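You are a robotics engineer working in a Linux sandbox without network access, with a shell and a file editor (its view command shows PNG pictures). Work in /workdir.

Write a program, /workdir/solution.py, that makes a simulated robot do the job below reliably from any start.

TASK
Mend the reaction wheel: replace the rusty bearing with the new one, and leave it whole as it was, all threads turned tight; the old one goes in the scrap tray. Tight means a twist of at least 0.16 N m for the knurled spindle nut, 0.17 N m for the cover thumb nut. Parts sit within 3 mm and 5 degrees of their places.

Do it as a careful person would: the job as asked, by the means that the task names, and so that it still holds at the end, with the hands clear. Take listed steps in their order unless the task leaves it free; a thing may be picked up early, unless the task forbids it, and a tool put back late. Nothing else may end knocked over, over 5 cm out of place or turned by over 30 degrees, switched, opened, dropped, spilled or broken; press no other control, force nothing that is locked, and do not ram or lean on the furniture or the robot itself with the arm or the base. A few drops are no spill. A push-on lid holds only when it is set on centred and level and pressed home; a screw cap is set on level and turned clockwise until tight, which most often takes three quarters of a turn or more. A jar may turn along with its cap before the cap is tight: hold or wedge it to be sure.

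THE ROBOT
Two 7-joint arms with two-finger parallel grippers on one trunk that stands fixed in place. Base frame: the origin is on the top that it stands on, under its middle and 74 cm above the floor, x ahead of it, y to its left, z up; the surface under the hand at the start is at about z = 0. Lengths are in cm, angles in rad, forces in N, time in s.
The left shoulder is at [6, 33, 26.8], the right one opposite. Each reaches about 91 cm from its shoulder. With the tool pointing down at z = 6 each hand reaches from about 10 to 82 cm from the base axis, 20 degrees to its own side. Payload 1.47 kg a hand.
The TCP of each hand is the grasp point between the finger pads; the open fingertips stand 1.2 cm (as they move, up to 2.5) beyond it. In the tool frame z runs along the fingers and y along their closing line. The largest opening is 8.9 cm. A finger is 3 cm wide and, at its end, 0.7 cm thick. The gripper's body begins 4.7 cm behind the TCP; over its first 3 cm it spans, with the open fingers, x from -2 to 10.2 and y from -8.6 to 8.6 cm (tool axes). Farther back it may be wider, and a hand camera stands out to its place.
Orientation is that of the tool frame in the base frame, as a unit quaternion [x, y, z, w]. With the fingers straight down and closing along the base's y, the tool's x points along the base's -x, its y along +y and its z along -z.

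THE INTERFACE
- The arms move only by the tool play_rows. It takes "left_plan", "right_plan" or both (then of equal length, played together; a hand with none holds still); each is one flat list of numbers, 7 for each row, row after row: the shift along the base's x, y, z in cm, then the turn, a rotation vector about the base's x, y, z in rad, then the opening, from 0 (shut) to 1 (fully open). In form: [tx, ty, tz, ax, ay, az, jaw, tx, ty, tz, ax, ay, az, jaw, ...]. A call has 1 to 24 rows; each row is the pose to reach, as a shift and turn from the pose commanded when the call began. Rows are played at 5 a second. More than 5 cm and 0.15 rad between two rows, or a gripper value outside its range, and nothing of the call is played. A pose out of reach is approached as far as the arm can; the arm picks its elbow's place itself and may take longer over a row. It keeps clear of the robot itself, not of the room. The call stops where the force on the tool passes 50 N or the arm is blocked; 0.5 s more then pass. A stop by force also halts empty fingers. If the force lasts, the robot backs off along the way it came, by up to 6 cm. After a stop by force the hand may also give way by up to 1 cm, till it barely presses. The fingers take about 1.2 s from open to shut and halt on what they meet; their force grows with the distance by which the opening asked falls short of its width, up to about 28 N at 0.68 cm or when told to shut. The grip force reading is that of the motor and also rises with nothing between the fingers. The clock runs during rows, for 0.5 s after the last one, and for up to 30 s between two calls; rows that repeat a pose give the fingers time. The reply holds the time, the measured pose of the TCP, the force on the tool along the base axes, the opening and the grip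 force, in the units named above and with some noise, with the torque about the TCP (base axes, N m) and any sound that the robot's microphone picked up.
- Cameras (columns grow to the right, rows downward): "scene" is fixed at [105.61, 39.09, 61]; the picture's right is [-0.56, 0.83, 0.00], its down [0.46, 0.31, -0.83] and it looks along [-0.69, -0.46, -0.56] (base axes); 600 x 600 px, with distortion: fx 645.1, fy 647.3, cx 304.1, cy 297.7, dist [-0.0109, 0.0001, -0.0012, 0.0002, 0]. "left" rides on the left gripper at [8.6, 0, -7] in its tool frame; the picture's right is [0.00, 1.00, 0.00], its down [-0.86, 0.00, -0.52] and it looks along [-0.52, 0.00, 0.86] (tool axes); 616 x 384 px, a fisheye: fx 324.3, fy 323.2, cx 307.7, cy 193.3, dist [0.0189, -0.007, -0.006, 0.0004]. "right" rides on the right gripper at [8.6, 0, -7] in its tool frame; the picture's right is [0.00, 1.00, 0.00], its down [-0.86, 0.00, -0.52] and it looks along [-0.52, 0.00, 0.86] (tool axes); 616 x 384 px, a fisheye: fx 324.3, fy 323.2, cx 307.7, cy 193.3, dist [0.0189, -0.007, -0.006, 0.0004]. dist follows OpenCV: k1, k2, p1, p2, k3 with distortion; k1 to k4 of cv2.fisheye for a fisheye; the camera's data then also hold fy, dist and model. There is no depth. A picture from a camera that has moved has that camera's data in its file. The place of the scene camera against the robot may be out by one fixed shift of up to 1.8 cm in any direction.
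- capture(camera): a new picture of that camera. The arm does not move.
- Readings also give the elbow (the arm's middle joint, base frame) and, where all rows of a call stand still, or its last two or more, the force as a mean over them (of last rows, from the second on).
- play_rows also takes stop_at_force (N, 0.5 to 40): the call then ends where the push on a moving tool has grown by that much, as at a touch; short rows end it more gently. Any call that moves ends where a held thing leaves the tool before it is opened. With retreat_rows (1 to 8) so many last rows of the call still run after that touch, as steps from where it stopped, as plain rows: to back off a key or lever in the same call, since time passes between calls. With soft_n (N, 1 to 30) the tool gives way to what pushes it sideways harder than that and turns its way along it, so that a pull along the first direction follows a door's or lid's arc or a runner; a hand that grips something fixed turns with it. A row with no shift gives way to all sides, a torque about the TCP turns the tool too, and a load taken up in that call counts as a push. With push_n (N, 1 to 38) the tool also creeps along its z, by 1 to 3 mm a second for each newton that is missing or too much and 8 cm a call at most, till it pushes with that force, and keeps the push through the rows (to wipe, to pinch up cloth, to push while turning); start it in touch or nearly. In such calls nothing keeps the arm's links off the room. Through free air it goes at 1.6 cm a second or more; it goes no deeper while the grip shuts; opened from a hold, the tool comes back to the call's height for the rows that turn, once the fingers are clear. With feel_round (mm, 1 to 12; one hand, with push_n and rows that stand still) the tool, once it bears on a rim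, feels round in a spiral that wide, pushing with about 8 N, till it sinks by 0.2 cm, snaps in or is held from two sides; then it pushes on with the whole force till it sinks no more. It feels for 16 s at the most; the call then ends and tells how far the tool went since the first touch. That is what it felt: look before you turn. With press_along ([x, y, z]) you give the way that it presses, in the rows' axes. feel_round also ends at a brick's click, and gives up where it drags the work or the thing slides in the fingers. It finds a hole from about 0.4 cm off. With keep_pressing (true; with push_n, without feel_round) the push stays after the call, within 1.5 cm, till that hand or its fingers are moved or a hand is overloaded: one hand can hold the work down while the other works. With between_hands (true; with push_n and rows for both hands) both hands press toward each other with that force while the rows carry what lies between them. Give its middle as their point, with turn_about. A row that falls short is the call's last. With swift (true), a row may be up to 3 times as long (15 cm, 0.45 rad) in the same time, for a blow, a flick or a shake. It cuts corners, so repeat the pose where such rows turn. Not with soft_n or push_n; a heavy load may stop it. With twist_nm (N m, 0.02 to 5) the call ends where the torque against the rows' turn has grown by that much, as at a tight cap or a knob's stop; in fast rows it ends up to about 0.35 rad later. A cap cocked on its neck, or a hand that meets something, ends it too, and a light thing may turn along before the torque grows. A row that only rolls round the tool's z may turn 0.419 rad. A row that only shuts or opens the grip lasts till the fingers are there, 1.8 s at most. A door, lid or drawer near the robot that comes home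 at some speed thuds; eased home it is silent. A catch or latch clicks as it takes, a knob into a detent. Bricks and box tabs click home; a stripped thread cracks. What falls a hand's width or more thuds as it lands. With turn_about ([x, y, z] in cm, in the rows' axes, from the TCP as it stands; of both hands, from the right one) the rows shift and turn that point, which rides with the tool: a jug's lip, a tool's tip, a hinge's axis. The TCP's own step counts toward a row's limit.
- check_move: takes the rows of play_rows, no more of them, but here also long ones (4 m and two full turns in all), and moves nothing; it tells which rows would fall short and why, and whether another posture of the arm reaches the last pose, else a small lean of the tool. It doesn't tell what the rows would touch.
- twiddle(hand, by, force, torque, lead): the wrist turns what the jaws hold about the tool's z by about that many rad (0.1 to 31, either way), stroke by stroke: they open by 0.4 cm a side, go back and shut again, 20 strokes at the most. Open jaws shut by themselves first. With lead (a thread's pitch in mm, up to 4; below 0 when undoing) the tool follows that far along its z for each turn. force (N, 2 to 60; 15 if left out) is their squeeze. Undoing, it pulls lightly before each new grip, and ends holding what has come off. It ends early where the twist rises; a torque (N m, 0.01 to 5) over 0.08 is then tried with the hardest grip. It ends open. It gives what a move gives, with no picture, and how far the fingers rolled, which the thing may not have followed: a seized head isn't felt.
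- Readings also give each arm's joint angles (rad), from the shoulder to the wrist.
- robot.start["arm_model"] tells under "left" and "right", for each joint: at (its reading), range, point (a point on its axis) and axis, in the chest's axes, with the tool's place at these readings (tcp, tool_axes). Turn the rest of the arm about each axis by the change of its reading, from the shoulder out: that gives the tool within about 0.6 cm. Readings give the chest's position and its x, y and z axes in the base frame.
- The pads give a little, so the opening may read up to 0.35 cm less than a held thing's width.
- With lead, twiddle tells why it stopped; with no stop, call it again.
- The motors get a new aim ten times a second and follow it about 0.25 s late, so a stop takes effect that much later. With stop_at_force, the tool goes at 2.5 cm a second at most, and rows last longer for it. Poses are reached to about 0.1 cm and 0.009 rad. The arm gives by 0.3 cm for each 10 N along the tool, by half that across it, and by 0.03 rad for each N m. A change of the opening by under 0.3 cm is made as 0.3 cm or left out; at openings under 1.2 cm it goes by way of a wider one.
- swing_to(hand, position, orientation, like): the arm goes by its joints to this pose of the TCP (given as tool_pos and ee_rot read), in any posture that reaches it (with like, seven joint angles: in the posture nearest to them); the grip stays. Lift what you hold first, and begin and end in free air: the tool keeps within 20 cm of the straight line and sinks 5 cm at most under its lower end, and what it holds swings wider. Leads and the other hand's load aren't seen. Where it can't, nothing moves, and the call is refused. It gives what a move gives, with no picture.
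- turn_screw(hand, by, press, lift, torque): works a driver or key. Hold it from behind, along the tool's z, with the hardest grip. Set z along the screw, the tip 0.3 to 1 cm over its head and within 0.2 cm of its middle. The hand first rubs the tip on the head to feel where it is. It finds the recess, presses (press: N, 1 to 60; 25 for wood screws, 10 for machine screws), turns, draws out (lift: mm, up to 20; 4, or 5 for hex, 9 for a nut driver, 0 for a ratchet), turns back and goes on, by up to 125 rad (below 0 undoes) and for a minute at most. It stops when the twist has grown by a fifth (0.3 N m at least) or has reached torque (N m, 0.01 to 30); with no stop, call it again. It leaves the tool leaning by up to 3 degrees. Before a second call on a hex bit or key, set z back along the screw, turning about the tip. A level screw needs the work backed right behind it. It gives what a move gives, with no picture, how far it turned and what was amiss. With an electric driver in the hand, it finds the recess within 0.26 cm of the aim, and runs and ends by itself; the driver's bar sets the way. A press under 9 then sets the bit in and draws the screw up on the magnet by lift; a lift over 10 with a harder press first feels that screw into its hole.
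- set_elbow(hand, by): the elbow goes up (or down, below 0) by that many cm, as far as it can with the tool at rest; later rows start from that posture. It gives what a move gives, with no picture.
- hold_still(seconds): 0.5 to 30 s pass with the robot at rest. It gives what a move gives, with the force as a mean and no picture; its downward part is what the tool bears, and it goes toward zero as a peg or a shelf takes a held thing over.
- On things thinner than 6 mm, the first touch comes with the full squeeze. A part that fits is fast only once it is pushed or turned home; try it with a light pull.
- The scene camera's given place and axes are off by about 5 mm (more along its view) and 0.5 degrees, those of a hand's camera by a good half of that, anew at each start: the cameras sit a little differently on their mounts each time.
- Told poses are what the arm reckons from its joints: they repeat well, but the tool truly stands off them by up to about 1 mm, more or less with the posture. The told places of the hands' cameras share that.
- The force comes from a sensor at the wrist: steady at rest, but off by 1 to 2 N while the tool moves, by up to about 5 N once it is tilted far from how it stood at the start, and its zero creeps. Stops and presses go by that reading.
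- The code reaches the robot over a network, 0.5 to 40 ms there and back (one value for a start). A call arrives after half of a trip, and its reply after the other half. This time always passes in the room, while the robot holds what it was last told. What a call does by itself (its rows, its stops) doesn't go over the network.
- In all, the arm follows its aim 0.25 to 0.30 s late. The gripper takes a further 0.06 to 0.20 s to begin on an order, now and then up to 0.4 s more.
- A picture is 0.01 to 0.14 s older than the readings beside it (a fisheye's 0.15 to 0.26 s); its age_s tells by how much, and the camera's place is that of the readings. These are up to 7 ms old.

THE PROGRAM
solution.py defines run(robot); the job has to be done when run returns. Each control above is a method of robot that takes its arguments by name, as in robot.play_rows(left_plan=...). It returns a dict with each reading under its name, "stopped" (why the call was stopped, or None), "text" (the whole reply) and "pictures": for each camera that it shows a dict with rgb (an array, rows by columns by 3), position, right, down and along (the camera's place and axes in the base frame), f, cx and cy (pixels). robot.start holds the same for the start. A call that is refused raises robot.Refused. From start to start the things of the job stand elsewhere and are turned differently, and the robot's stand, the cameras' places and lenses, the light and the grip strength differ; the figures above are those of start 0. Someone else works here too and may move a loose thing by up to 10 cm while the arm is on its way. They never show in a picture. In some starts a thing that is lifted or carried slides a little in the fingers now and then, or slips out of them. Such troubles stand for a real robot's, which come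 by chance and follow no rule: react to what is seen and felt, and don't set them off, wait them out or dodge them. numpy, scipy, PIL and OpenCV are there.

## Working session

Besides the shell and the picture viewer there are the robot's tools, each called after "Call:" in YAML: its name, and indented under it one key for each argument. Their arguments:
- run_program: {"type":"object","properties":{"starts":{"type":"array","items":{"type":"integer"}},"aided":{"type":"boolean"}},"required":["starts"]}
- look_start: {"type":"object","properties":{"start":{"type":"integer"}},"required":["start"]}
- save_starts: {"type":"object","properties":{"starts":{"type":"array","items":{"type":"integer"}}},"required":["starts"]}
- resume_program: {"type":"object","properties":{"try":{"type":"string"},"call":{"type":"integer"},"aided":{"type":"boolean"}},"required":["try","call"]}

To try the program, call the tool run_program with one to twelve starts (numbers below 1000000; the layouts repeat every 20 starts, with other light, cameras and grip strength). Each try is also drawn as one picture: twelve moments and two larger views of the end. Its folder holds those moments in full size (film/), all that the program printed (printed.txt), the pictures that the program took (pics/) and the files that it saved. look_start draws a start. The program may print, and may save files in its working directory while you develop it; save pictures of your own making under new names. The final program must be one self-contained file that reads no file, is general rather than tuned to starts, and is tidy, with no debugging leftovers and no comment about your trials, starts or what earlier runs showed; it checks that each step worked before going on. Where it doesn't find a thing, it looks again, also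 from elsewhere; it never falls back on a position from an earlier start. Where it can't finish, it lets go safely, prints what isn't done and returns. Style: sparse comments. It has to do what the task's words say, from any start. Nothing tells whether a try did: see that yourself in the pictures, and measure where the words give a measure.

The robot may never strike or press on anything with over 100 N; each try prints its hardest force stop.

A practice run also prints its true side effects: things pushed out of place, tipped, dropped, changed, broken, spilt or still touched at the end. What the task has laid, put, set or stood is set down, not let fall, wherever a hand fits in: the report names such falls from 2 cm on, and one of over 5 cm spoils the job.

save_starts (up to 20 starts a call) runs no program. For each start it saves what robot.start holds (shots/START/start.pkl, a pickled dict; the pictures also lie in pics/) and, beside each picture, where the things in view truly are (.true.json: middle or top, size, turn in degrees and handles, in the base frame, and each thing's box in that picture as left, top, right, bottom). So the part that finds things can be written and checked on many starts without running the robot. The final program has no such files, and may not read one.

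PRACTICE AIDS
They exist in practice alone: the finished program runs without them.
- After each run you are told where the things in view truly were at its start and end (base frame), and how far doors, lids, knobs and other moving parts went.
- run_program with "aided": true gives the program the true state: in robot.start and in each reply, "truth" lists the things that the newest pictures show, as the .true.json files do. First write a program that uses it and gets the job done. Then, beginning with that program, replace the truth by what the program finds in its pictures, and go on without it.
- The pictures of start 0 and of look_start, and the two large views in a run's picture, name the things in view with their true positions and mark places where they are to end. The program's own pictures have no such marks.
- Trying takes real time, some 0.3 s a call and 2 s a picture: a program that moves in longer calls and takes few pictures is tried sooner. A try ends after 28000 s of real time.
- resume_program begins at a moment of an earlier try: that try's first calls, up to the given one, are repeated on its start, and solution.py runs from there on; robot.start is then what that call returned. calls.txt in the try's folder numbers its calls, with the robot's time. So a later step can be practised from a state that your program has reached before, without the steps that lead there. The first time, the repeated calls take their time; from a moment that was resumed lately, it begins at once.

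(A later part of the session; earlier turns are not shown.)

```bash
cd /workdir && cat src/e_arm.py src/f_room.py
```

```text
TURNING_LEAN = -0.4


class Pose:
    """A tool pose: the TCP, the camera side's direction (not wrapped), and a lean of the fingers that way."""

    def __init__(self, place, heading, lean=0.0):
        self.place, self.heading, self.lean = np.array(place, float), heading, lean

    @property
    def axes(self):
        return about_z(self.heading) @ turn([0, -self.lean, 0]) @ np.diag([1.0, -1.0, -1.0])

    def raised(self, by):
        return Pose(self.place + by * UP, self.heading, self.lean)

    def at_height(self, z):
        return Pose(at(self.place, z), self.heading, self.lean)

    def rolled_to(self, heading):
        return Pose(self.place, heading, self.lean)

    def resembles(self, other):
        return abs(self.heading - other.heading) < 0.5 and abs(self.lean - other.lean) < 0.1 and gap(self.place, other.place) < 2

    def toward(self, other, step=4.0, swing=0.13, pivot=None):
        """Rows from here to the other pose: straight, or curving round a pivot."""
        a, b = (np.array([*p.place, p.heading, p.lean]) for p in (self, other))
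        length, angle = norm(b[:3] - a[:3]), norm(b[3:] - a[3:])
        if pivot is not None:
            for q in a, b:
                q[:2] = gap(q, pivot), bearing_of(q[:2] - pivot[:2])
            length = norm([b[0] - a[0], max(a[0], b[0]) * (b[1] - a[1]), b[2] - a[2]])
        count = max(1, math.ceil(max(length / step, angle / swing) - 1e-6))
        rows = [a + (b - a) * (i + 1) / count for i in range(count)]
        return [Pose(q[:3] if pivot is None else at(pivot + q[0] * ray(q[1]), q[2]), q[3], q[4]) for q in rows]


def plain_grip(part, heading, lean, slant):
    """Holds the part by its axis at a slant to it, with the fingertips as deep as without a slant."""
    tip, own = finger_reach(part.width), Pose(UP, heading, lean - slant).axes
    rise = part.grip - tip + tip * math.cos(slant) + 1.4 * abs(math.sin(slant))
    back = (rise - part.height + 0.4) * math.tan(slant)
    return Pose(part.centre - (rise - part.height / 2) * own[:, 2] - back * own[:, 0], heading, lean)


def tumbled_grip(part, heading, turning):
    """Holds a small part that lies on its side or its head; `turning` leaves room for a quarter turn."""
    now, then = (part.radius, part.waist) if part.tilt < 2.4 else (part.height - part.waist, part.radius)
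    pose, deep, aside = Pose(part.place + part.waist * part.axes[:, 2], heading), now - 0.2, 0.0
    if turning:
        pose.lean = TURNING_LEAN
        leans = TURNING_LEAN + np.array([0, PI / 2])
        deep, aside = np.linalg.solve(np.c_[np.cos(leans), -np.sin(leans)], (now - 0.1, then) - 1.5 * np.abs(np.sin(leans)))
    pose.place += pose.axes @ (aside, 0, deep - finger_reach(part.width))
    return pose


def grips(part, azimuth):
    """(cost, pose) for the ways to take hold of a part as it lies."""
    up, headings = part.axes[:, 2], list(azimuth + np.arange(-2.1, 2.2, 0.3))
    for line in [up] * (part.tilt > 0.05) + [part.axes[:, 0]] * part.keyed:
        headings += [azimuth + wrap(bearing_of(line) - azimuth, PI) + k * PI for k in (-1, 0, 1)]
    for heading in headings:
        skew, along = abs(up @ ray(heading + PI / 2)), math.atan2(-up @ ray(heading), up[2])
        if skew > 0.17:
            continue
        cost = 10 * skew + 3 * (part.keyed and abs(part.axes[:, 0] @ ray(heading + PI / 2)) > 0.02)
        if part.tilt > 0.9 and part.radius < 2:
            yield cost + 6, tumbled_grip(part, heading, False)
            if along < 0 or part.tilt > 2.4:
                yield cost, tumbled_grip(part, heading, True)
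            continue
        for slant in (0, 0.2, 0.35, 0.5, 0.7, -0.2, -0.35):
            if -0.45 < along + slant < 0.95 and not (slant and part.seated):
                pose = plain_grip(part, heading, along + slant, slant)
                for aside in (0,) if part.seated else (0, -0.9, 0.9):
                    yield (cost + 4 * bool(slant or aside) + 4 * abs(slant) + 2 * abs(aside),
                           Pose(pose.place + aside * pose.axes[:, 0], heading, pose.lean))


class Load:
    """A held part and its pose in the tool frame."""

    def __init__(self, part):
        self.part, self.offset, self.axes = part, part.grip * UP, np.diag([1.0, -1.0, -1.0])

    def note(self, arm, place, axes):
        """Takes over a pose in the room, squared up and centred as the pads leave it."""
        centre, axes = (place + axes[:, 2] * self.part.height / 2 - arm.place) @ arm.axes, arm.axes.T @ axes
        up = axes[:, 2] * (1, 0, 1) / norm(axes[::2, 2])
        self.offset, self.axes = centre * (1, 0, 1) - up * self.part.height / 2, turn(np.cross(axes[:, 2], up)) @ axes
        return self

    @property
    def lean(self):
        """The lean of the tool at which the part is level."""
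        lean = math.atan2(self.axes[0, 2], -self.axes[2, 2])
        return lean if abs(lean) > 0.02 else 0.0

    @property
    def askew(self):
        return abs(self.lean) > 0.06 or abs(self.offset[0]) > 0.4

    def resting(self):
        """The lean at which to lay the part down, as near to upright as can be, and its underside's height then."""
        part = self.part
        for quarters, z in ((0, 0.0), (1, part.radius), (-1, part.radius), (2, part.height)):
            lean = wrap(self.lean - quarters * PI / 2)
            if -0.5 < lean < 1.25 or part.radius > 2:
                break
        return float(np.clip(lean, -0.5, 1.25)), z

    def pose_for(self, place, heading, lean=None):
        pose = Pose(place, heading, self.lean if lean is None else lean)
        pose.place = pose.place - pose.axes @ self.offset
        return pose

    def heading_for(self, yaw):
        return yaw - bearing_of(Pose(UP, 0, self.lean).axes @ self.axes[:, 0])


class Arm:
    OPEN = 8.88

    def __init__(self, robot, name):
        self.robot, self.name = robot, name
        self.side = 1 if name == "left" else -1
        self.shoulder = np.array([6.0, 33.0 * self.side, 26.8])
        self.mount, self.calibrated = np.zeros(6), False
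        self.opening, self.load = self.OPEN, None
        self.read(robot.start)
        self.aim_at_reading()

    def read(self, reply):
        def value(key):
            return reply[f"{self.name}_{key}"]

        self.place, self.axes = np.array(value("tool_pos")), Rotation.from_quat(value("ee_rot")).as_matrix()
        self.force = np.array(reply.get(f"{self.name}_mean force", value("wrist_force")))
        self.width, self.elbow = value("grip_width"), np.array(value("elbow"))
        self.roll = self.side * value("joint angles")[6]

    def aim_at_reading(self):
        guess = self.azimuth(self.place) + self.roll
        heading = guess + wrap(bearing_of(self.axes[:, 1]) + PI / 2 - guess)
        self.pose = Pose(self.place, heading, math.atan2(self.axes[:, 2] @ ray(heading), -self.axes[2, 2]))
        self.aim_place, self.aim_axes = self.place, self.axes

    def azimuth(self, point):
        return bearing_of(np.asarray(point)[:2] - self.shoulder[:2])

    def roll_for(self, pose):
        return pose.heading - self.azimuth(pose.place)

    def polar(self, radius, azimuth, z, roll=0.0):
        return Pose(at(self.shoulder + radius * ray(azimuth), z), azimuth + roll)

    def wrist(self, pose):
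        fingers, out = pose.axes[:, 2], ray(self.azimuth(pose.place))
        return pose.place - 24.7 * fingers - 7.6 * (out - (out @ fingers) * fingers)

    def in_range(self, pose):
        wrist = self.wrist(pose) - self.shoulder
        clear_of_other = gap(pose.place, self.shoulder * (1, -1, 1)) > 19
        return 10.3 < norm(wrist) < 62.5 and norm(wrist[:2]) > 7.5 and wrist @ ray(self.azimuth(pose.place)) > 4 and clear_of_other

    def forearm(self, pose):
        """Points along the forearm, with the elbow taken to stand high."""
        wrist = self.wrist(pose)
        way = wrist - self.shoulder
        span = min(norm(way), 64.0)
        rise = math.acos(np.clip((29.8 ** 2 + span ** 2 - 35.1 ** 2) / (2 * 29.8 * span), -1, 1))
        rise += math.atan2(way[2], math.hypot(way[0], way[1]))
        elbow = self.shoulder + 29.8 * (math.cos(rise) * ray(bearing_of(way)) + math.sin(rise) * UP)
        return wrist + (elbow - wrist) * np.array([[0.0], [0.2], [0.4], [0.7]])

    def plan(self, poses, openings):
        rows, before = [], np.zeros(3)
        for pose, opening in zip(poses, openings):
            swing = rotvec(pose.axes @ self.aim_axes.T)
            other_way = swing * (1 - 2 * PI / max(norm(swing), 1e-9))
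            before = min(swing, other_way, key=lambda v: norm(v - before)) if norm(swing) > 0.1 else swing
            rows += [*(pose.place - self.aim_place), *before, min(opening / self.OPEN, 1.0)]
        return [float(v) for v in rows]

    def can_follow(self, poses):
        poses = poses[::-1][::len(poses) // 20 + 1][::-1]
        try:
            reply = self.robot.check_move(**{f"{self.name}_plan": self.plan(poses, [self.opening] * len(poses))})
        except self.robot.Refused:
            return False
        return "fall short" not in reply["text"]

    def play(self, poses, openings=None, **options):
        """Goes through the poses. Returns whether a stop that the options asked for ended it."""
        openings = openings or [self.opening] * len(poses)
        for i in range(0, len(poses), 24):
            rows = slice(i, i + 24)
            reply = self.robot.play_rows(**{f"{self.name}_plan": self.plan(poses[rows], openings[rows])}, **options)
            if self.played(reply, poses[rows], openings[rows][-1], "push_n" in options):
                return True
        return False

    def played(self, reply, poses, opening, pressed=False):
        start, stop = self.pose, reply["stopped"] or ""
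        fell_short = "out of reach" in reply["text"]
        self.read(reply)
        self.opening = opening
        if "on the row's line" in stop:
            way = poses[-1].place - start.place
            place = start.place + way * ((self.place - start.place) @ way) / (way @ way)
            self.pose = Pose(place, start.heading, start.lean)
            self.aim_place = place
        elif stop or fell_short or pressed:
            self.aim_at_reading()
        else:
            self.pose = poses[-1]
            self.aim_place, self.aim_axes = self.pose.place, self.pose.axes
        if self.load and ("left the tool" in stop or self.width < self.load.part.width - 1.0):
            part, self.load = self.load.part, None
            part.place, part.axes, part.seated = at(self.place, 0), np.eye(3), False
            raise Slipped(f"the {part.name} slipped out of the fingers")
        if fell_short or "passed its limit" in stop or "blocked" in stop:
            raise Trouble(f"the {self.name} arm did not get through: {stop or 'out of reach'}")
        return bool(stop)

    def go(self, pose, step=4.0, rest=0):
        self.play(self.pose.toward(pose, step) + [pose] * rest)

    def settle(self, pose, within=0.04):
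        """Goes to the pose and trims away what the readings show to be left over."""
        self.go(pose, 2.5, rest=1)
        for _ in range(3):
            miss, twist = pose.place - self.place, rotvec(pose.axes @ self.axes.T)
            if norm(miss * (1, 1, 0.4)) < within and norm(twist) < 0.007:
                break
            self.aim_place, self.aim_axes = self.aim_place - 0.8 * miss, turn(-0.8 * twist) @ self.aim_axes
            self.play([pose, pose])

    def feel_to(self, z, force, step=0.2):
        """Moves straight up or down to a height; returns whether it met resistance first."""
        return self.play(self.pose.toward(self.pose.at_height(z), step), stop_at_force=force)

    def set_opening(self, opening):
        self.play([self.pose], [opening])

    def twist(self, by, torque, pitch):
        """Turns what lies between the fingers clockwise. Returns whether it stood still under the torque."""
        reply = self.robot.twiddle(hand=self.name, by=by, force=60, torque=torque, lead=10 * pitch)
        self.read(reply)
        self.aim_at_reading()
        self.opening = self.width
        return "rose to the torque" in (reply["stopped"] or "") and abs(float(reply["fingers rolled"])) < 0.08

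    def rest(self):
        self.read(self.robot.hold_still(seconds=0.5))
        return self.force

    def look(self):
        self.rest()
        picture = self.robot.capture(camera=self.name)["pictures"][self.name]
        return Shot(picture, self.place, self.axes, self.width, self.mount)

    def raise_elbow(self):
        if self.elbow[2] < self.forearm(self.pose)[-1, 2] - 6:
            try:
                self.read(self.robot.set_elbow(hand=self.name, by=25))
            except self.robot.Refused:
                pass


def play_together(robot, paths):
    count = max(map(len, paths.values()))
    for i in range(0, count, 24):
        rows = {arm: (path + path[-1:] * (count - len(path)))[i:i + 24] for arm, path in paths.items()}
        reply = robot.play_rows(**{f"{arm.name}_plan": arm.plan(poses, [arm.opening] * 24) for arm, poses in rows.items()})
        for arm in rows:
            arm.read(reply)
            arm.aim_at_reading()
        for arm, poses in rows.items():
            arm.played(reply, poses, arm.opening)


class Block:
    """An upright box with rounded corners that stands on the table; with `wall`, a hollow one."""

    def __init__(self, centre, top, radius=0.0, half=(0.0, 0.0), yaw=0.0, wall=np.inf):
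        self.centre, self.frame = at(centre, 0), about_z(yaw)
        self.top, self.radius, self.half, self.wall = top, radius, half, wall

    def distance(self, points):
        x, y, z = np.moveaxis((points - self.centre) @ self.frame, -1, 0)
        side = beyond(np.abs(x) - self.half[0], np.abs(y) - self.half[1]) - self.radius
        return beyond(np.maximum(side, -side - self.wall), z - self.top)


STAND_BAR = Block((0, 0), 11, 1.0, (7, 1.5))
ROBOT_BLOCKS = [STAND_BAR, Block((0, 0), 8, 4.8), Block((-3, 0), 70, 1.8, (3, 0)),
                *(Block((6, 33 * s), top, radius) for s in EITHER for top, radius in ((3, 6.5), (32, 4.8)))]


def hand_balls(width):
    """Balls (x, y, z, radius) in the tool frame that fill the hand."""
    half, tip = width / 2, finger_reach(width)
    finger = [(x, half + 0.45, tip - 0.55, 0.6) for x in (-0.9, 0, 0.9)]
    finger += [(x, half + 0.7, tip - 2.2, 0.95) for x in (-0.7, 0.7)]
    finger += [(0, half + 1.2, tip - 4.5, 1.7), (0, half + 1.9, -5.8, 2.2)]
    body = [(0, 0, -7.2, 2.6), (8.3, 0, -7.3, 2.7), (8.6, 0, -9.5, 2.8), (5, 0, -12, 2.5),
            (0, 0, -11.5, 4.6), (0, 0, -17, 5.5), (0, 0, -23, 5.5)]
    return np.array([(x, s * y, z, r) for x, y, z, r in finger for s in EITHER] + body)


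class Room:
    """What is known to stand on the table."""

    def __init__(self, parts):
        self.parts = parts
        self.wheel, self.wheel_yaw, self.tray, self.tray_yaw, self.leaflet = None, 0.0, None, 0.0, None

    def wheel_blocks(self):
        if self.wheel is None:
            return []
        studs = [self.wheel + s * STUD_SPAN * ray(self.wheel_yaw) for s in EITHER]
        return [Block(self.wheel, 1.0, 0, (9, 6.5), self.wheel_yaw), Block(self.wheel, 5.2, 5.4, wall=0.45),
                Block(self.wheel, 2.9, 3.1), Block(self.wheel, 7.3, 0.6), *(Block(stud, 6.8, 0.4) for stud in studs),
                *(Block(stud, 5.2, 0, (1.4, 1.1), self.wheel_yaw) for stud in studs)]

    def over_plate(self, point):
        return self.wheel_blocks()[0].distance(at(point, 0)) < 0

    @staticmethod
    def part_blocks(part):
        if part.tilt > 0.15:
            return [Block(part.centre, part.centre[2] + part.radius * math.sin(part.tilt) + 0.7, part.radius + 0.2)]
        z = part.place[2]
        ears = [Block(part.place, z + 0.37, 0, EAR[1], bearing_of(part.axes[:, 0]))] * part.keyed
        return ears + [Block(part.place, z + top, radius) for _, _, radius, _, top in part.body.solids]

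    def obstacles(self, without=()):
        """`without` may name parts, blocks, and "wheel" for the wheel with all that sits on it."""
        found = ROBOT_BLOCKS + ([self.leaflet] if self.leaflet else [])
        if "wheel" not in without:
            found += self.wheel_blocks()
        if self.tray is not None:
            found += [Block(self.tray, TRAY[2], 0, (TRAY[0] / 2, TRAY[1] / 2), self.tray_yaw, 0.3)]
        for part in self.parts:
            if part.place is not None and part not in without and not (part.seated and "wheel" in without):
                found += self.part_blocks(part)
        return [o for o in found if o not in without]

    def in_tray(self, place):
        return (np.abs((place - self.tray) @ about_z(self.tray_yaw))[:2] < np.array(TRAY[:2]) / 2 - 1.0).all()

    def clearances(self, arm, poses, width, without=()):
        """The gap between the hand with its load and the nearest obstacle, for each pose."""
        balls = hand_balls(width)
        if arm.load:
            part, without = arm.load.part, [*without, arm.load.part]
            rim = [at((part.radius - 0.4) * k * ray(a), 0.4) for a in np.arange(16) * PI / 8 for k in (0.5, 1)]
            balls = np.vstack([balls, np.c_[arm.load.offset + np.array(rim) @ arm.load.axes.T, [0.4] * len(rim)]])
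        points = np.array([pose.place + balls[:, :3] @ pose.axes.T for pose in poses])
        forearms, obstacles = np.array([arm.forearm(pose) for pose in poses]), self.obstacles(without)
        return np.min([(o.distance(points) - balls[:, 3]).min(1) for o in obstacles]
                      + [o.distance(forearms).min(1) - 5.5 for o in obstacles if o not in ROBOT_BLOCKS], axis=0)

    def ways(self, arm, start, goal):
        """(cost, stops, pivot) for ways up, across and down; the hand rolls as it goes, or at one of some places."""
        def carried(pose, place):
            return Pose(place, arm.azimuth(place) + arm.roll_for(pose), pose.lean)

        for lift, sloped, pivot in itertools.product((0, 2.5, 5, 9, 15, 24), (False, True), (None, arm.shoulder)):
            a, b = (p.raised(lift) if sloped else p.at_height(max(start.place[2], goal.place[2]) + lift) for p in (start, goal))
            cost, z = lift + 2 * sloped + 0.3 * (pivot is not None), min(a.place[2], b.place[2])
            yield cost, [start, a, b, goal], pivot
            places = [(0.6, a.place), (0.6, b.place), (3, at(self.wheel, z))]
            places += [(5, a.place + 10 * ray(angle)) for angle in np.arange(6) * PI / 3]
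            for extra, place in places:
                yield cost + extra, [start, a, carried(a, place), carried(b, place), b, goal], pivot

    def route(self, arm, goal, without=()):
        """Rows that take the hand to the goal, as low as is safe; or None."""
        start = arm.pose
        width = arm.width if arm.load else arm.opening
        ends = self.clearances(arm, [start, goal], width, without)
        refusals = 0
        for _, stops, pivot in sorted(self.ways(arm, start, goal), key=lambda way: way[0]):
            legs = [(p, q) for p, q in zip(stops, stops[1:])
                    if norm(q.place - p.place) + abs(q.heading - p.heading) + abs(q.lean - p.lean) > 1e-6]
            fine = [start] + [r for p, q in legs for r in p.toward(q, 1.5, 0.15, pivot)]
            needed = np.full(len(fine), 1.5)
            for end, margin in zip((start, goal), ends):
                near = np.array([gap(p.place, end.place) < 3 for p in fine])
                needed[near] = np.minimum(needed[near], margin - 0.2)
            between = [p for p in fine if min(norm(p.place - start.place), norm(p.place - goal.place)) > 2]
            if arm.in_range(start) and arm.in_range(goal) and not all(map(arm.in_range, between[::2])):
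                continue
            if (self.clearances(arm, fine, width, without) < needed).any():
                continue
            rows = [start] * (not legs)
            for p, q in legs:
                rolling = norm(q.place - p.place) + abs(q.lean) + abs(p.lean) < 1e-6 and not arm.load
                rows += [p] * (rolling and not rows)
                rows += p.toward(q, 3.0 if arm.load else 4.2, 0.4 if rolling else 0.13, pivot) + [q]
            if arm.can_follow(rows):
                return rows
            refusals += 1
            if refusals > 7:
                break
        return None
```

```bash
cd /workdir && sed -n 1,400p src/g_job.py
```

```text
HOVER = 7.0
ROLL_LIMIT = 2.3
TIGHT_TWISTS = (0.25, 0.25, 0.25, 0.22, 0.22, 0.19)


class Job:
    def __init__(self, robot):
        self.robot = robot
        self.arms = [Arm(robot, "left"), Arm(robot, "right")]
        self.arm = self.main = self.arms[0]
        self.thumb_nuts = [ThumbNut(), ThumbNut()]
        self.cover, self.spindle_nut, self.flywheel = Cover(), SpindleNut(), Flywheel()
        self.old, self.new = OldBearing(), NewBearing()
        self.stack = [*self.thumb_nuts, self.cover, self.spindle_nut, self.flywheel, self.old]
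        self.room = Room([*self.stack, self.new])
        self.table = self.table_room = None
        self.taken_spots, self.failed_grips, self.lost = [], [], set()
        self.something_fell = False

    # Moving about

    def look(self):
        shot = self.arm.look()
        shot.screen = self.room.leaflet
        return shot

    def travel(self, goal, without=()):
        self.arm.raise_elbow()
        rows = self.room.route(self.arm, goal, without)
        if rows is None:
            raise OutOfReach(f"no clear way for the {self.arm.name} arm to {goal.place.round()}")
        self.arm.play(rows + [goal])

    def use(self, arm):
        """Makes this the working arm and takes the other one out of its way."""
        if arm is not self.arm:
            self.travel(self.parked(self.arm))
            self.arm = arm

    @staticmethod
    def parked(arm):
        return arm.polar(30, 0.7 * arm.side, 38)

    def reachable(self, pose):
        """Asks the robot whether the arm can come down to the pose."""
        arm = self.arm
        high = arm.polar(np.clip(gap(pose.place, arm.shoulder), 28, 50), arm.azimuth(pose.place), 30)
        rows = arm.pose.raised(3).toward(high, 12, 0.6, arm.shoulder) if gap(arm.pose.place, pose.place) > 25 else []
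        before = rows[-1] if rows else arm.pose
        return arm.can_follow(rows + before.toward(pose.raised(HOVER), 12, 0.6, arm.shoulder) + [pose])

    def best_pose(self, options, width, without=(), least=0.3):
        """The pose of the cheapest (cost, arm, pose) option that has room and is in reach. Changes to its arm."""
        ranked = []
        for arm, group in itertools.groupby(options, key=lambda option: option[1]):
            group = [(cost + 0.4 * abs(arm.roll_for(pose)), pose) for cost, _, pose in group
                     if abs(arm.roll_for(pose)) < ROLL_LIMIT and arm.in_range(pose) and arm.in_range(pose.raised(HOVER))]
            if group:
                rooms = np.min([self.room.clearances(arm, [pose.raised(z) for _, pose in group], width, without)
                                for z in (0, 3, HOVER)], axis=0)
                ranked += [(cost - min(room, 2.5), arm, pose) for (cost, pose), room in zip(group, rooms) if room > least]
        failed = {arm: [] for arm in self.arms}
        for _, arm, pose in sorted(ranked, key=lambda option: option[0]):
            if len(failed[arm]) < 16 and not any(map(pose.resembles, failed[arm])):
                self.use(arm)
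                if self.reachable(pose):
                    return pose
                failed[arm].append(pose)
        raise OutOfReach("no way to get the hand there")

    def views_over(self, point, z, rolls, reach=52):
        """Pictures from above a point with the hand rolled several ways, or from as near to that as there is room."""
        arm, shots = self.arm, []
        above = arm.polar(np.clip(gap(point, arm.shoulder), 22, reach), arm.azimuth(point), z)
        shifts = [0 * UP] + [size * ray(angle) for size in (4, 9) for angle in np.arange(6) * PI / 3]
        changes = sorted(itertools.product(shifts, (0, 0.35, -0.35, 0.7, -0.7)), key=lambda c: 0.12 * norm(c[0]) + abs(c[1]))
        for roll in sorted(rolls, reverse=arm.roll > 0):
            poses = [Pose(above.place + shift, above.heading + roll + more) for shift, more in changes if abs(roll + more) < 2.4]
            rooms = self.room.clearances(arm, poses, arm.opening)
            for pose in [p for p, room in zip(poses, rooms) if room > 1.0 and arm.in_range(p)][:3]:
                try:
                    self.travel(pose)
                except Slipped:
                    raise
                except Trouble:
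                    continue
                shots.append(self.look())
                break
        return shots

    # Getting to know the bench

    def sweep(self, radius, azimuth):
        """Both hands look round from high up."""
        shots = []
        play_together(self.robot, {a: a.pose.toward(a.pose.at_height(36)) for a in self.arms})
        senses = {a: math.copysign(1, a.roll) for a in self.arms}
        for i, roll in enumerate((2.3, 0.77, -0.77, -2.3)):
            goals = {a: a.polar(radius, azimuth * a.side, 36, roll * senses[a]) for a in self.arms}
            play_together(self.robot, {a: a.pose.toward(goal, 4, 0.4 if i else 0.13, a.shoulder) + [goal]
                                       for a, goal in goals.items()})
            shots += [a.look() for a in self.arms]
        return shots

    def survey(self):
        room, shots = self.room, []
        for radius, azimuth in ((28, -0.3), (46, -0.2), (32, 0.9)):
            shots += self.sweep(radius, azimuth)
            found = spot_wheel(shots)
            if found:
                break
        else:
            raise Trouble("the wheel was not found")
        self.place_wheel(*found)
        backs = [room.wheel_yaw + s * PI / 2 + d for s in EITHER for d in np.arange(-0.56, 0.57, 0.08)]
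        room.leaflet = Leaflet.spot(shots, room.wheel, backs)
        self.note_loose_things(shots)

        self.arm = self.main = max(self.arms, key=self.merit)
        idle = next(a for a in self.arms if a is not self.main)
        idle.play(idle.pose.toward(self.parked(idle), pivot=idle.shoulder))
        high = self.views_over(room.wheel, 34, (-2.2, -0.75, 0.75, 2.2), 48)
        for shot in shots + high:
            shot.screen = None
        room.leaflet = (Leaflet.spot(shots + high, room.wheel, backs)
                        or Leaflet.spot(shots + high, room.wheel, np.arange(0, 2 * PI, 0.08)))
        self.calibrate(high)
        self.note_loose_things(shots + high)
        self.map_table(shots + high)
        if room.tray is None:
            self.find_tray()
        if self.new.place is None:
            self.search(self.new)

    def place_wheel(self, centre, yaw):
        self.room.wheel, self.room.wheel_yaw = at(centre, 0), yaw
        for part in self.room.parts:
            part.seat = at(centre, part.seat_z)
        for nut, side in zip(self.thumb_nuts, EITHER):
            nut.seat = nut.seat + side * STUD_SPAN * ray(yaw)
        for part in self.stack:
            part.place, part.axes, part.seated = part.seat, about_z(yaw), True

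    def note_loose_things(self, shots):
        room = self.room
        for shot in shots:
            shot.screen = room.leaflet
        room.tray, room.tray_yaw = spot_tray(shots, room.wheel, 55) or (None, 0.0)
        rings = [at(xy, 0) for xy, score in spot_blue_rings(shots, room.wheel, 55) if score > 0.3]
        self.new.place = next((p for p in rings if room.wheel_blocks()[0].distance(p) > 1.0), None)

    def map_table(self, shots):
        """For each point of the table, how far bare top reaches round it."""
        self.table = Patch(self.room.wheel, 50, 0.5)
        room = ndimage.distance_transform_edt(np.pad(bare_table(shots, self.table, self.room.wheel), 1))[1:-1, 1:-1]
        room *= self.table.step
        regions, _ = ndimage.label(room > 2.5)
        beside_wheel = np.unique(regions[(self.table.away(self.room.wheel) < 17) & (regions > 0)])
        self.table_room = room * np.isin(regions, beside_wheel)

    def free_rolls(self, arm, place, width, swivel=0.0):
        """The widest run of headings at which the hand has room at this place on the wheel."""
        headings = arm.azimuth(place) - swivel + np.linspace(-2.5, 2.5, 51)
        poses = [Pose(place + z * UP, heading) for z in (0, 4) for heading in headings]
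        if not (arm.in_range(poses[0]) and arm.in_range(poses[0].raised(HOVER))):
            return headings[25], headings[25]
        strict, lax = (self.room.clearances(arm, poses, width, without).reshape(2, -1).min(0)
                       for without in (["wheel"], ["wheel", STAND_BAR]))
        run = headings[25:26]
        for margin in (0.7, 0.0, -0.6, -1.2):
            runs, count = ndimage.label((lax > 0.7) & (strict > margin))
            run = headings[runs == np.bincount(runs)[1:].argmax() + 1] if count else run
            if np.ptp(run) > 1.0:
                break
        return run[0], run[-1]

    def merit(self, arm):
        """How well an arm is placed for the job."""
        sites = [nut.seat + nut.grip * UP for nut in (*self.thumb_nuts, self.spindle_nut)]
        strokes = [np.ptp(self.free_rolls(arm, site, 4.0)) for site in sites]
        radii = [gap(site, arm.shoulder) for site in sites]
        errands = [arm.in_range(Pose(at(p, 3), 0)) for p in (self.room.tray, self.new.place) if p is not None]
        return (3 * min(min(strokes), 2.5) + 0.3 * sum(strokes) + 0.7 * sum(errands)
                - 0.15 * max(0, 27 - min(radii)) - 0.1 * max(0, max(radii) - 50))

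    def calibrate(self, high):
        """Fits the wheel's pose and the camera's mount together, from all sides and two distances."""
        room, arm = self.room, self.arm
        fit = Fit(high, WHEEL, room.wheel, about_z(room.wheel_yaw), [1, 1, 0.5, 0, 0, 0.1], (8, 6, 4, 3, 2)) if high else None
        if fit and fit.support > 0.25:
            self.place_wheel(fit.place, fit.yaw)
        shots = list(high)
        for heights in ((12.5, 16, 12.5, 16), (15, 13, 19, 13), (20, 14, 14, 20)):
            for roll, z in zip(sorted((-2.2, -0.75, 0.75, 2.2), reverse=arm.roll > 0), heights):
                shots += self.views_over(room.wheel, z, [roll], 66)
            if len(shots) < len(high) + 3:
                continue
            fit = Fit(shots, WHEEL, room.wheel, about_z(room.wheel_yaw),
                      [1, 1, 0.01, 0, 0, 0.1] + [0.3] * 3 + [0.005] * 3, (12, 9, 6, 4, 3, 2, 1.5))
            if fit.support > 0.35:
                arm.mount[:], arm.calibrated = fit.mount, True
                self.place_wheel(fit.place, fit.yaw)
                return
        raise Trouble("the wheel could not be measured")

    # Finding loose things

    def open_to(self, part):
        """A test of whether the middle of the part can be at a point."""
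        unsure = [p for p in self.room.parts if p is part or p in self.lost or part.radius > 2 and not p.seated]
        solids = self.room.obstacles([*unsure, STAND_BAR])
        return lambda point: (gap(point, part.seat) < 0.5
                              or all(solid.distance(point) > (-0.7 if part.radius > 2 else 0.2) for solid in solids))

    def sight(self, part, shots, near, span, bases=(0.0,)):
        """Looks for the part standing upright at one of some heights, and notes where it is."""
        lift = 0.05 if self.arm.calibrated and len(bases) == 1 else 0.3
        fit = find_standing(shots, part, near, span, bases, self.open_to(part), lift)
        if fit:
            part.place, part.axes, part.seated = fit.place, fit.axes, part.on_axis(fit, self.room.wheel_yaw)
            self.lost.discard(part)
        return fit

    def sight_fallen(self, part, shots, near, span):
        """Looks for the part lying anyhow, and notes where it is."""
        fit = find_fallen(shots, part, near, span, self.open_to(part)) if len(shots) > 1 else None
        if fit:
            part.rest_at(fit)
            if part.reversible and part.axes[:, 2] @ (UP + 0.3 * ray(self.arm.azimuth(part.place))) < 0:
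                part.place, part.axes = part.flipped(part.place, part.axes)
            part.seated = False
            self.lost.discard(part)
        return fit

    def sight_on_axis(self, part, shots):
        fit = self.sight(part, shots, part.seat, 0.4, np.arange(part.seat_z, part.entry_z, 0.3))
        return fit and part.seated

    def search(self, part):
        """Looks for a part from ever more places, and has a closer look at whatever seems to be it."""
        room = self.room
        near = room.wheel if part.place is None else part.place
        self.open_hand(Arm.OPEN)
        wide = [(self.arm.polar(42, self.arm.side * azimuth, 0).place, 30, 38) for azimuth in (-0.6, 0.1, 0.9)]
        for point, z, span in ((near, 18, 16), (near, 28, 28), (room.wheel, 30, 45), *wide):
            self.forget(part)
            shots = self.views_over(point, z, (-1.9, 0, 1.9), 64 if z < 20 else 54)
            if shots and gap(point, part.seat) < span and self.sight_on_axis(part, shots):
                return
            for hunt in self.sight_fallen, self.sight:
                if shots and hunt(part, shots, point, span) and self.look_closely(part):
                    return
        self.forget(part)
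        part.place = near
        raise Trouble(f"the {part.name} was not found")

    def forget(self, part):
        self.lost.add(part)
        part.place, part.axes, part.seated = None, np.eye(3), False

    def look_closely(self, part):
        centre = part.centre
        shots = self.views_over(centre, centre[2] + (12 if part.radius > 2 else 9), (-1.7, 0, 1.7), 66)
        if shots and (gap(centre, part.seat) < 1 and self.sight_on_axis(part, shots)
                      or self.sight_fallen(part, shots, centre, 2 + 0.3 * part.radius) or self.sight(part, shots, centre, 3)):
            return True
        self.forget(part)
        return False

    def find_tray(self):
        room = self.room
        near = room.wheel if room.tray is None else room.tray
        for point, z, span in ((near, 26, 25), (room.wheel, 33, 55), (self.arm.polar(30, 0, 0).place, 33, 50)):
            shots = self.views_over(point, z, (-1.9, 0, 1.9))
            found = shots and spot_tray(shots, point, span)
            if found:
                room.tray, room.tray_yaw = found
                return
        raise Trouble("the scrap tray was not found")

    # Picking up and laying down

    def open_hand(self, opening):
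        if abs(self.arm.opening - opening) > 0.05:
            self.arm.set_opening(opening)

    def best_grip(self, part, arms, opening):
        options = [(cost + 12 * (arm is not self.main) + 5 * sum(map(pose.resembles, self.failed_grips)), arm, pose)
                   for arm in arms for cost, pose in grips(part, arm.azimuth(part.centre))]
        return self.best_pose(options, opening, [part, "wheel"] if part.seated else [part], 0.05)

    def pick_up(self, part, arms):
        for _ in range(4):
            standing = part.tilt < 0.01 and part.place[2] < 0.28
            opening = part.width + (2.2 if standing else 1.2)
            pose = self.best_grip(part, arms, opening)
            self.travel(pose.raised(HOVER))
            if not standing:
                break
            self.open_hand(max(opening, 7.0))
            believed, ears = at(part.place, 0), bearing_of(part.axes[:, 0])
            shots = [self.look()]
            if not (self.sight(part, shots, believed, 1.5) or self.sight(part, shots, believed, 13)):
                self.search(part)
                continue
            part.place = at(part.place, 0)
            swing = wrap(bearing_of(part.axes[:, 0]) - ears, PI) * part.keyed
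            if gap(part.place, believed) < 1.2 and abs(swing) < 0.15:
                pose = Pose(part.place + about_z(swing) @ (pose.place - believed), pose.heading + swing, pose.lean)
                break
        else:
            raise Trouble(f"the {part.name} does not stay where it is seen")
        self.open_hand(opening)
        self.come_down(pose, part)
        self.close_on(part)
        self.lift(part)

    def come_down(self, pose, part):
        """Brings the open fingers down round a part."""
        arm = self.arm
        arm.settle(pose.raised(2.8 if part.tilt < 0.1 else 3.8), 0.06)
        if arm.feel_to(pose.place[2], 7, 0.45):
            arm.feel_to(arm.pose.place[2] + 3, 20, 0.5)
            if not part.seated:
                self.lost.add(part)
                self.failed_grips.append(pose)
            raise Trouble(f"the fingers met something at the {part.name}")

    def check_grip(self, part):
        if abs(self.arm.width - part.width) > 0.35:
            self.open_hand(part.width + 1.2)
            self.lost.add(part)
            raise Trouble(f"the fingers missed the {part.name}")

    def close_on(self, part):
        arm, free_force = self.arm, self.arm.force
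        arm.play([arm.pose] * 2, [0, 0])
        self.check_grip(part)
        arm.load = Load(part).note(arm, part.place, part.axes)
        if part.seated and norm((arm.force - free_force)[:2]) > 3:
            self.give_way()

    def lift(self, part):
        """Draws the held part straight up, off its pin if it sits on one."""
        arm = self.arm
        on_wheel = self.room.over_plate(part.centre)
        top = arm.pose.place[2] + on_wheel * max(part.entry_z + 0.6 - part.centre[2] + part.height / 2, 1.0)
        for _ in range(5):
            if arm.pose.place[2] > top - 0.05 or not arm.feel_to(top, 14, 0.4):
                break
            self.give_way()
        else:
            raise Trouble(f"the {part.name} sticks")
        part.seated = False
        arm.go(arm.pose.raised(1.6 if on_wheel else 5.0), 1.7)

    def give_way(self):
        """Moves sideways with whatever pushes on the held part."""
        arm = self.arm
        shift = np.clip(0.015 * at(arm.rest(), 0), -0.15, 0.15)
        arm.go(Pose(arm.pose.place + shift, arm.pose.heading, arm.pose.lean))

    def check_load(self):
        """Measures how the held part has slid or turned in the fingers. Returns whether it was seen."""
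        arm, load, part = self.arm, self.arm.load, self.arm.load.part
        shots = [self.look()]
        place, axes = arm.place + arm.axes @ load.offset, arm.axes @ load.axes
        if part.pitch and self.something_fell:
            upright, on_head = (fit_held(shots, part, part.body, *pose) for pose in ((place, axes), part.flipped(place, axes)))
            if on_head.support > max(upright.support + 0.03, 0.38):
                load.note(arm, on_head.place, on_head.axes)
                return True
        fit = with_ears(shots, part, fit_held(shots, part, part.shape, place, axes), 0.4)
        if fit is None or fit.support < 0.35:
            return False
        offset = (fit.place - arm.place) @ arm.axes
        if norm(fit.axes[:, 2] - axes[:, 2]) > 0.035:
            load.note(arm, fit.place, fit.axes)
        else:
            twist = wrap(fit.yaw - bearing_of(axes[:, 0]))
            load.offset = np.where(np.abs(offset - load.offset) > (0.2, np.inf, 0.2), offset, load.offset)
            load.axes = load.axes @ about_z(twist)
        return True

    def free_spots(self, part, arms, best_radius):
        """Places on bare table for a part: roomy, near the wheel, and with nothing to be carried over on the way."""
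        room, points = self.room, self.table.points(0.0)
        space = np.min([o.distance(points) for o in room.obstacles([part])]
                       + [self.table.away(spot) - 4 for spot in [room.tray, *self.taken_spots]], axis=0)
        space = np.minimum(space, self.table_room) - part.radius
        score = np.minimum(space, 7.0) - 0.12 * self.table.away(room.wheel) - 50 * (space < 1.5)
        for arm in arms:
            radius = self.table.away(arm.shoulder)
            score -= 0.5 * np.maximum(np.abs(radius - best_radius[0]) - best_radius[1], 0) + 50 * (np.abs(radius - 44) > 24)
        for tall in ROBOT_BLOCKS + [room.leaflet] * bool(room.leaflet):
            score -= 0.4 * np.maximum(13 - tall.distance(points + 10 * UP), 0)
        ways = points - room.wheel
        for other in [p for p in room.parts if p is not part and p.place is not None and not p.seated]:
            share = np.clip(ways @ (other.place - room.wheel) / ((ways ** 2).sum(-1) + 1), 0, 1)
            passing = np.linalg.norm(room.wheel + ways * share[..., None] - at(other.place, 0), axis=-1)
```

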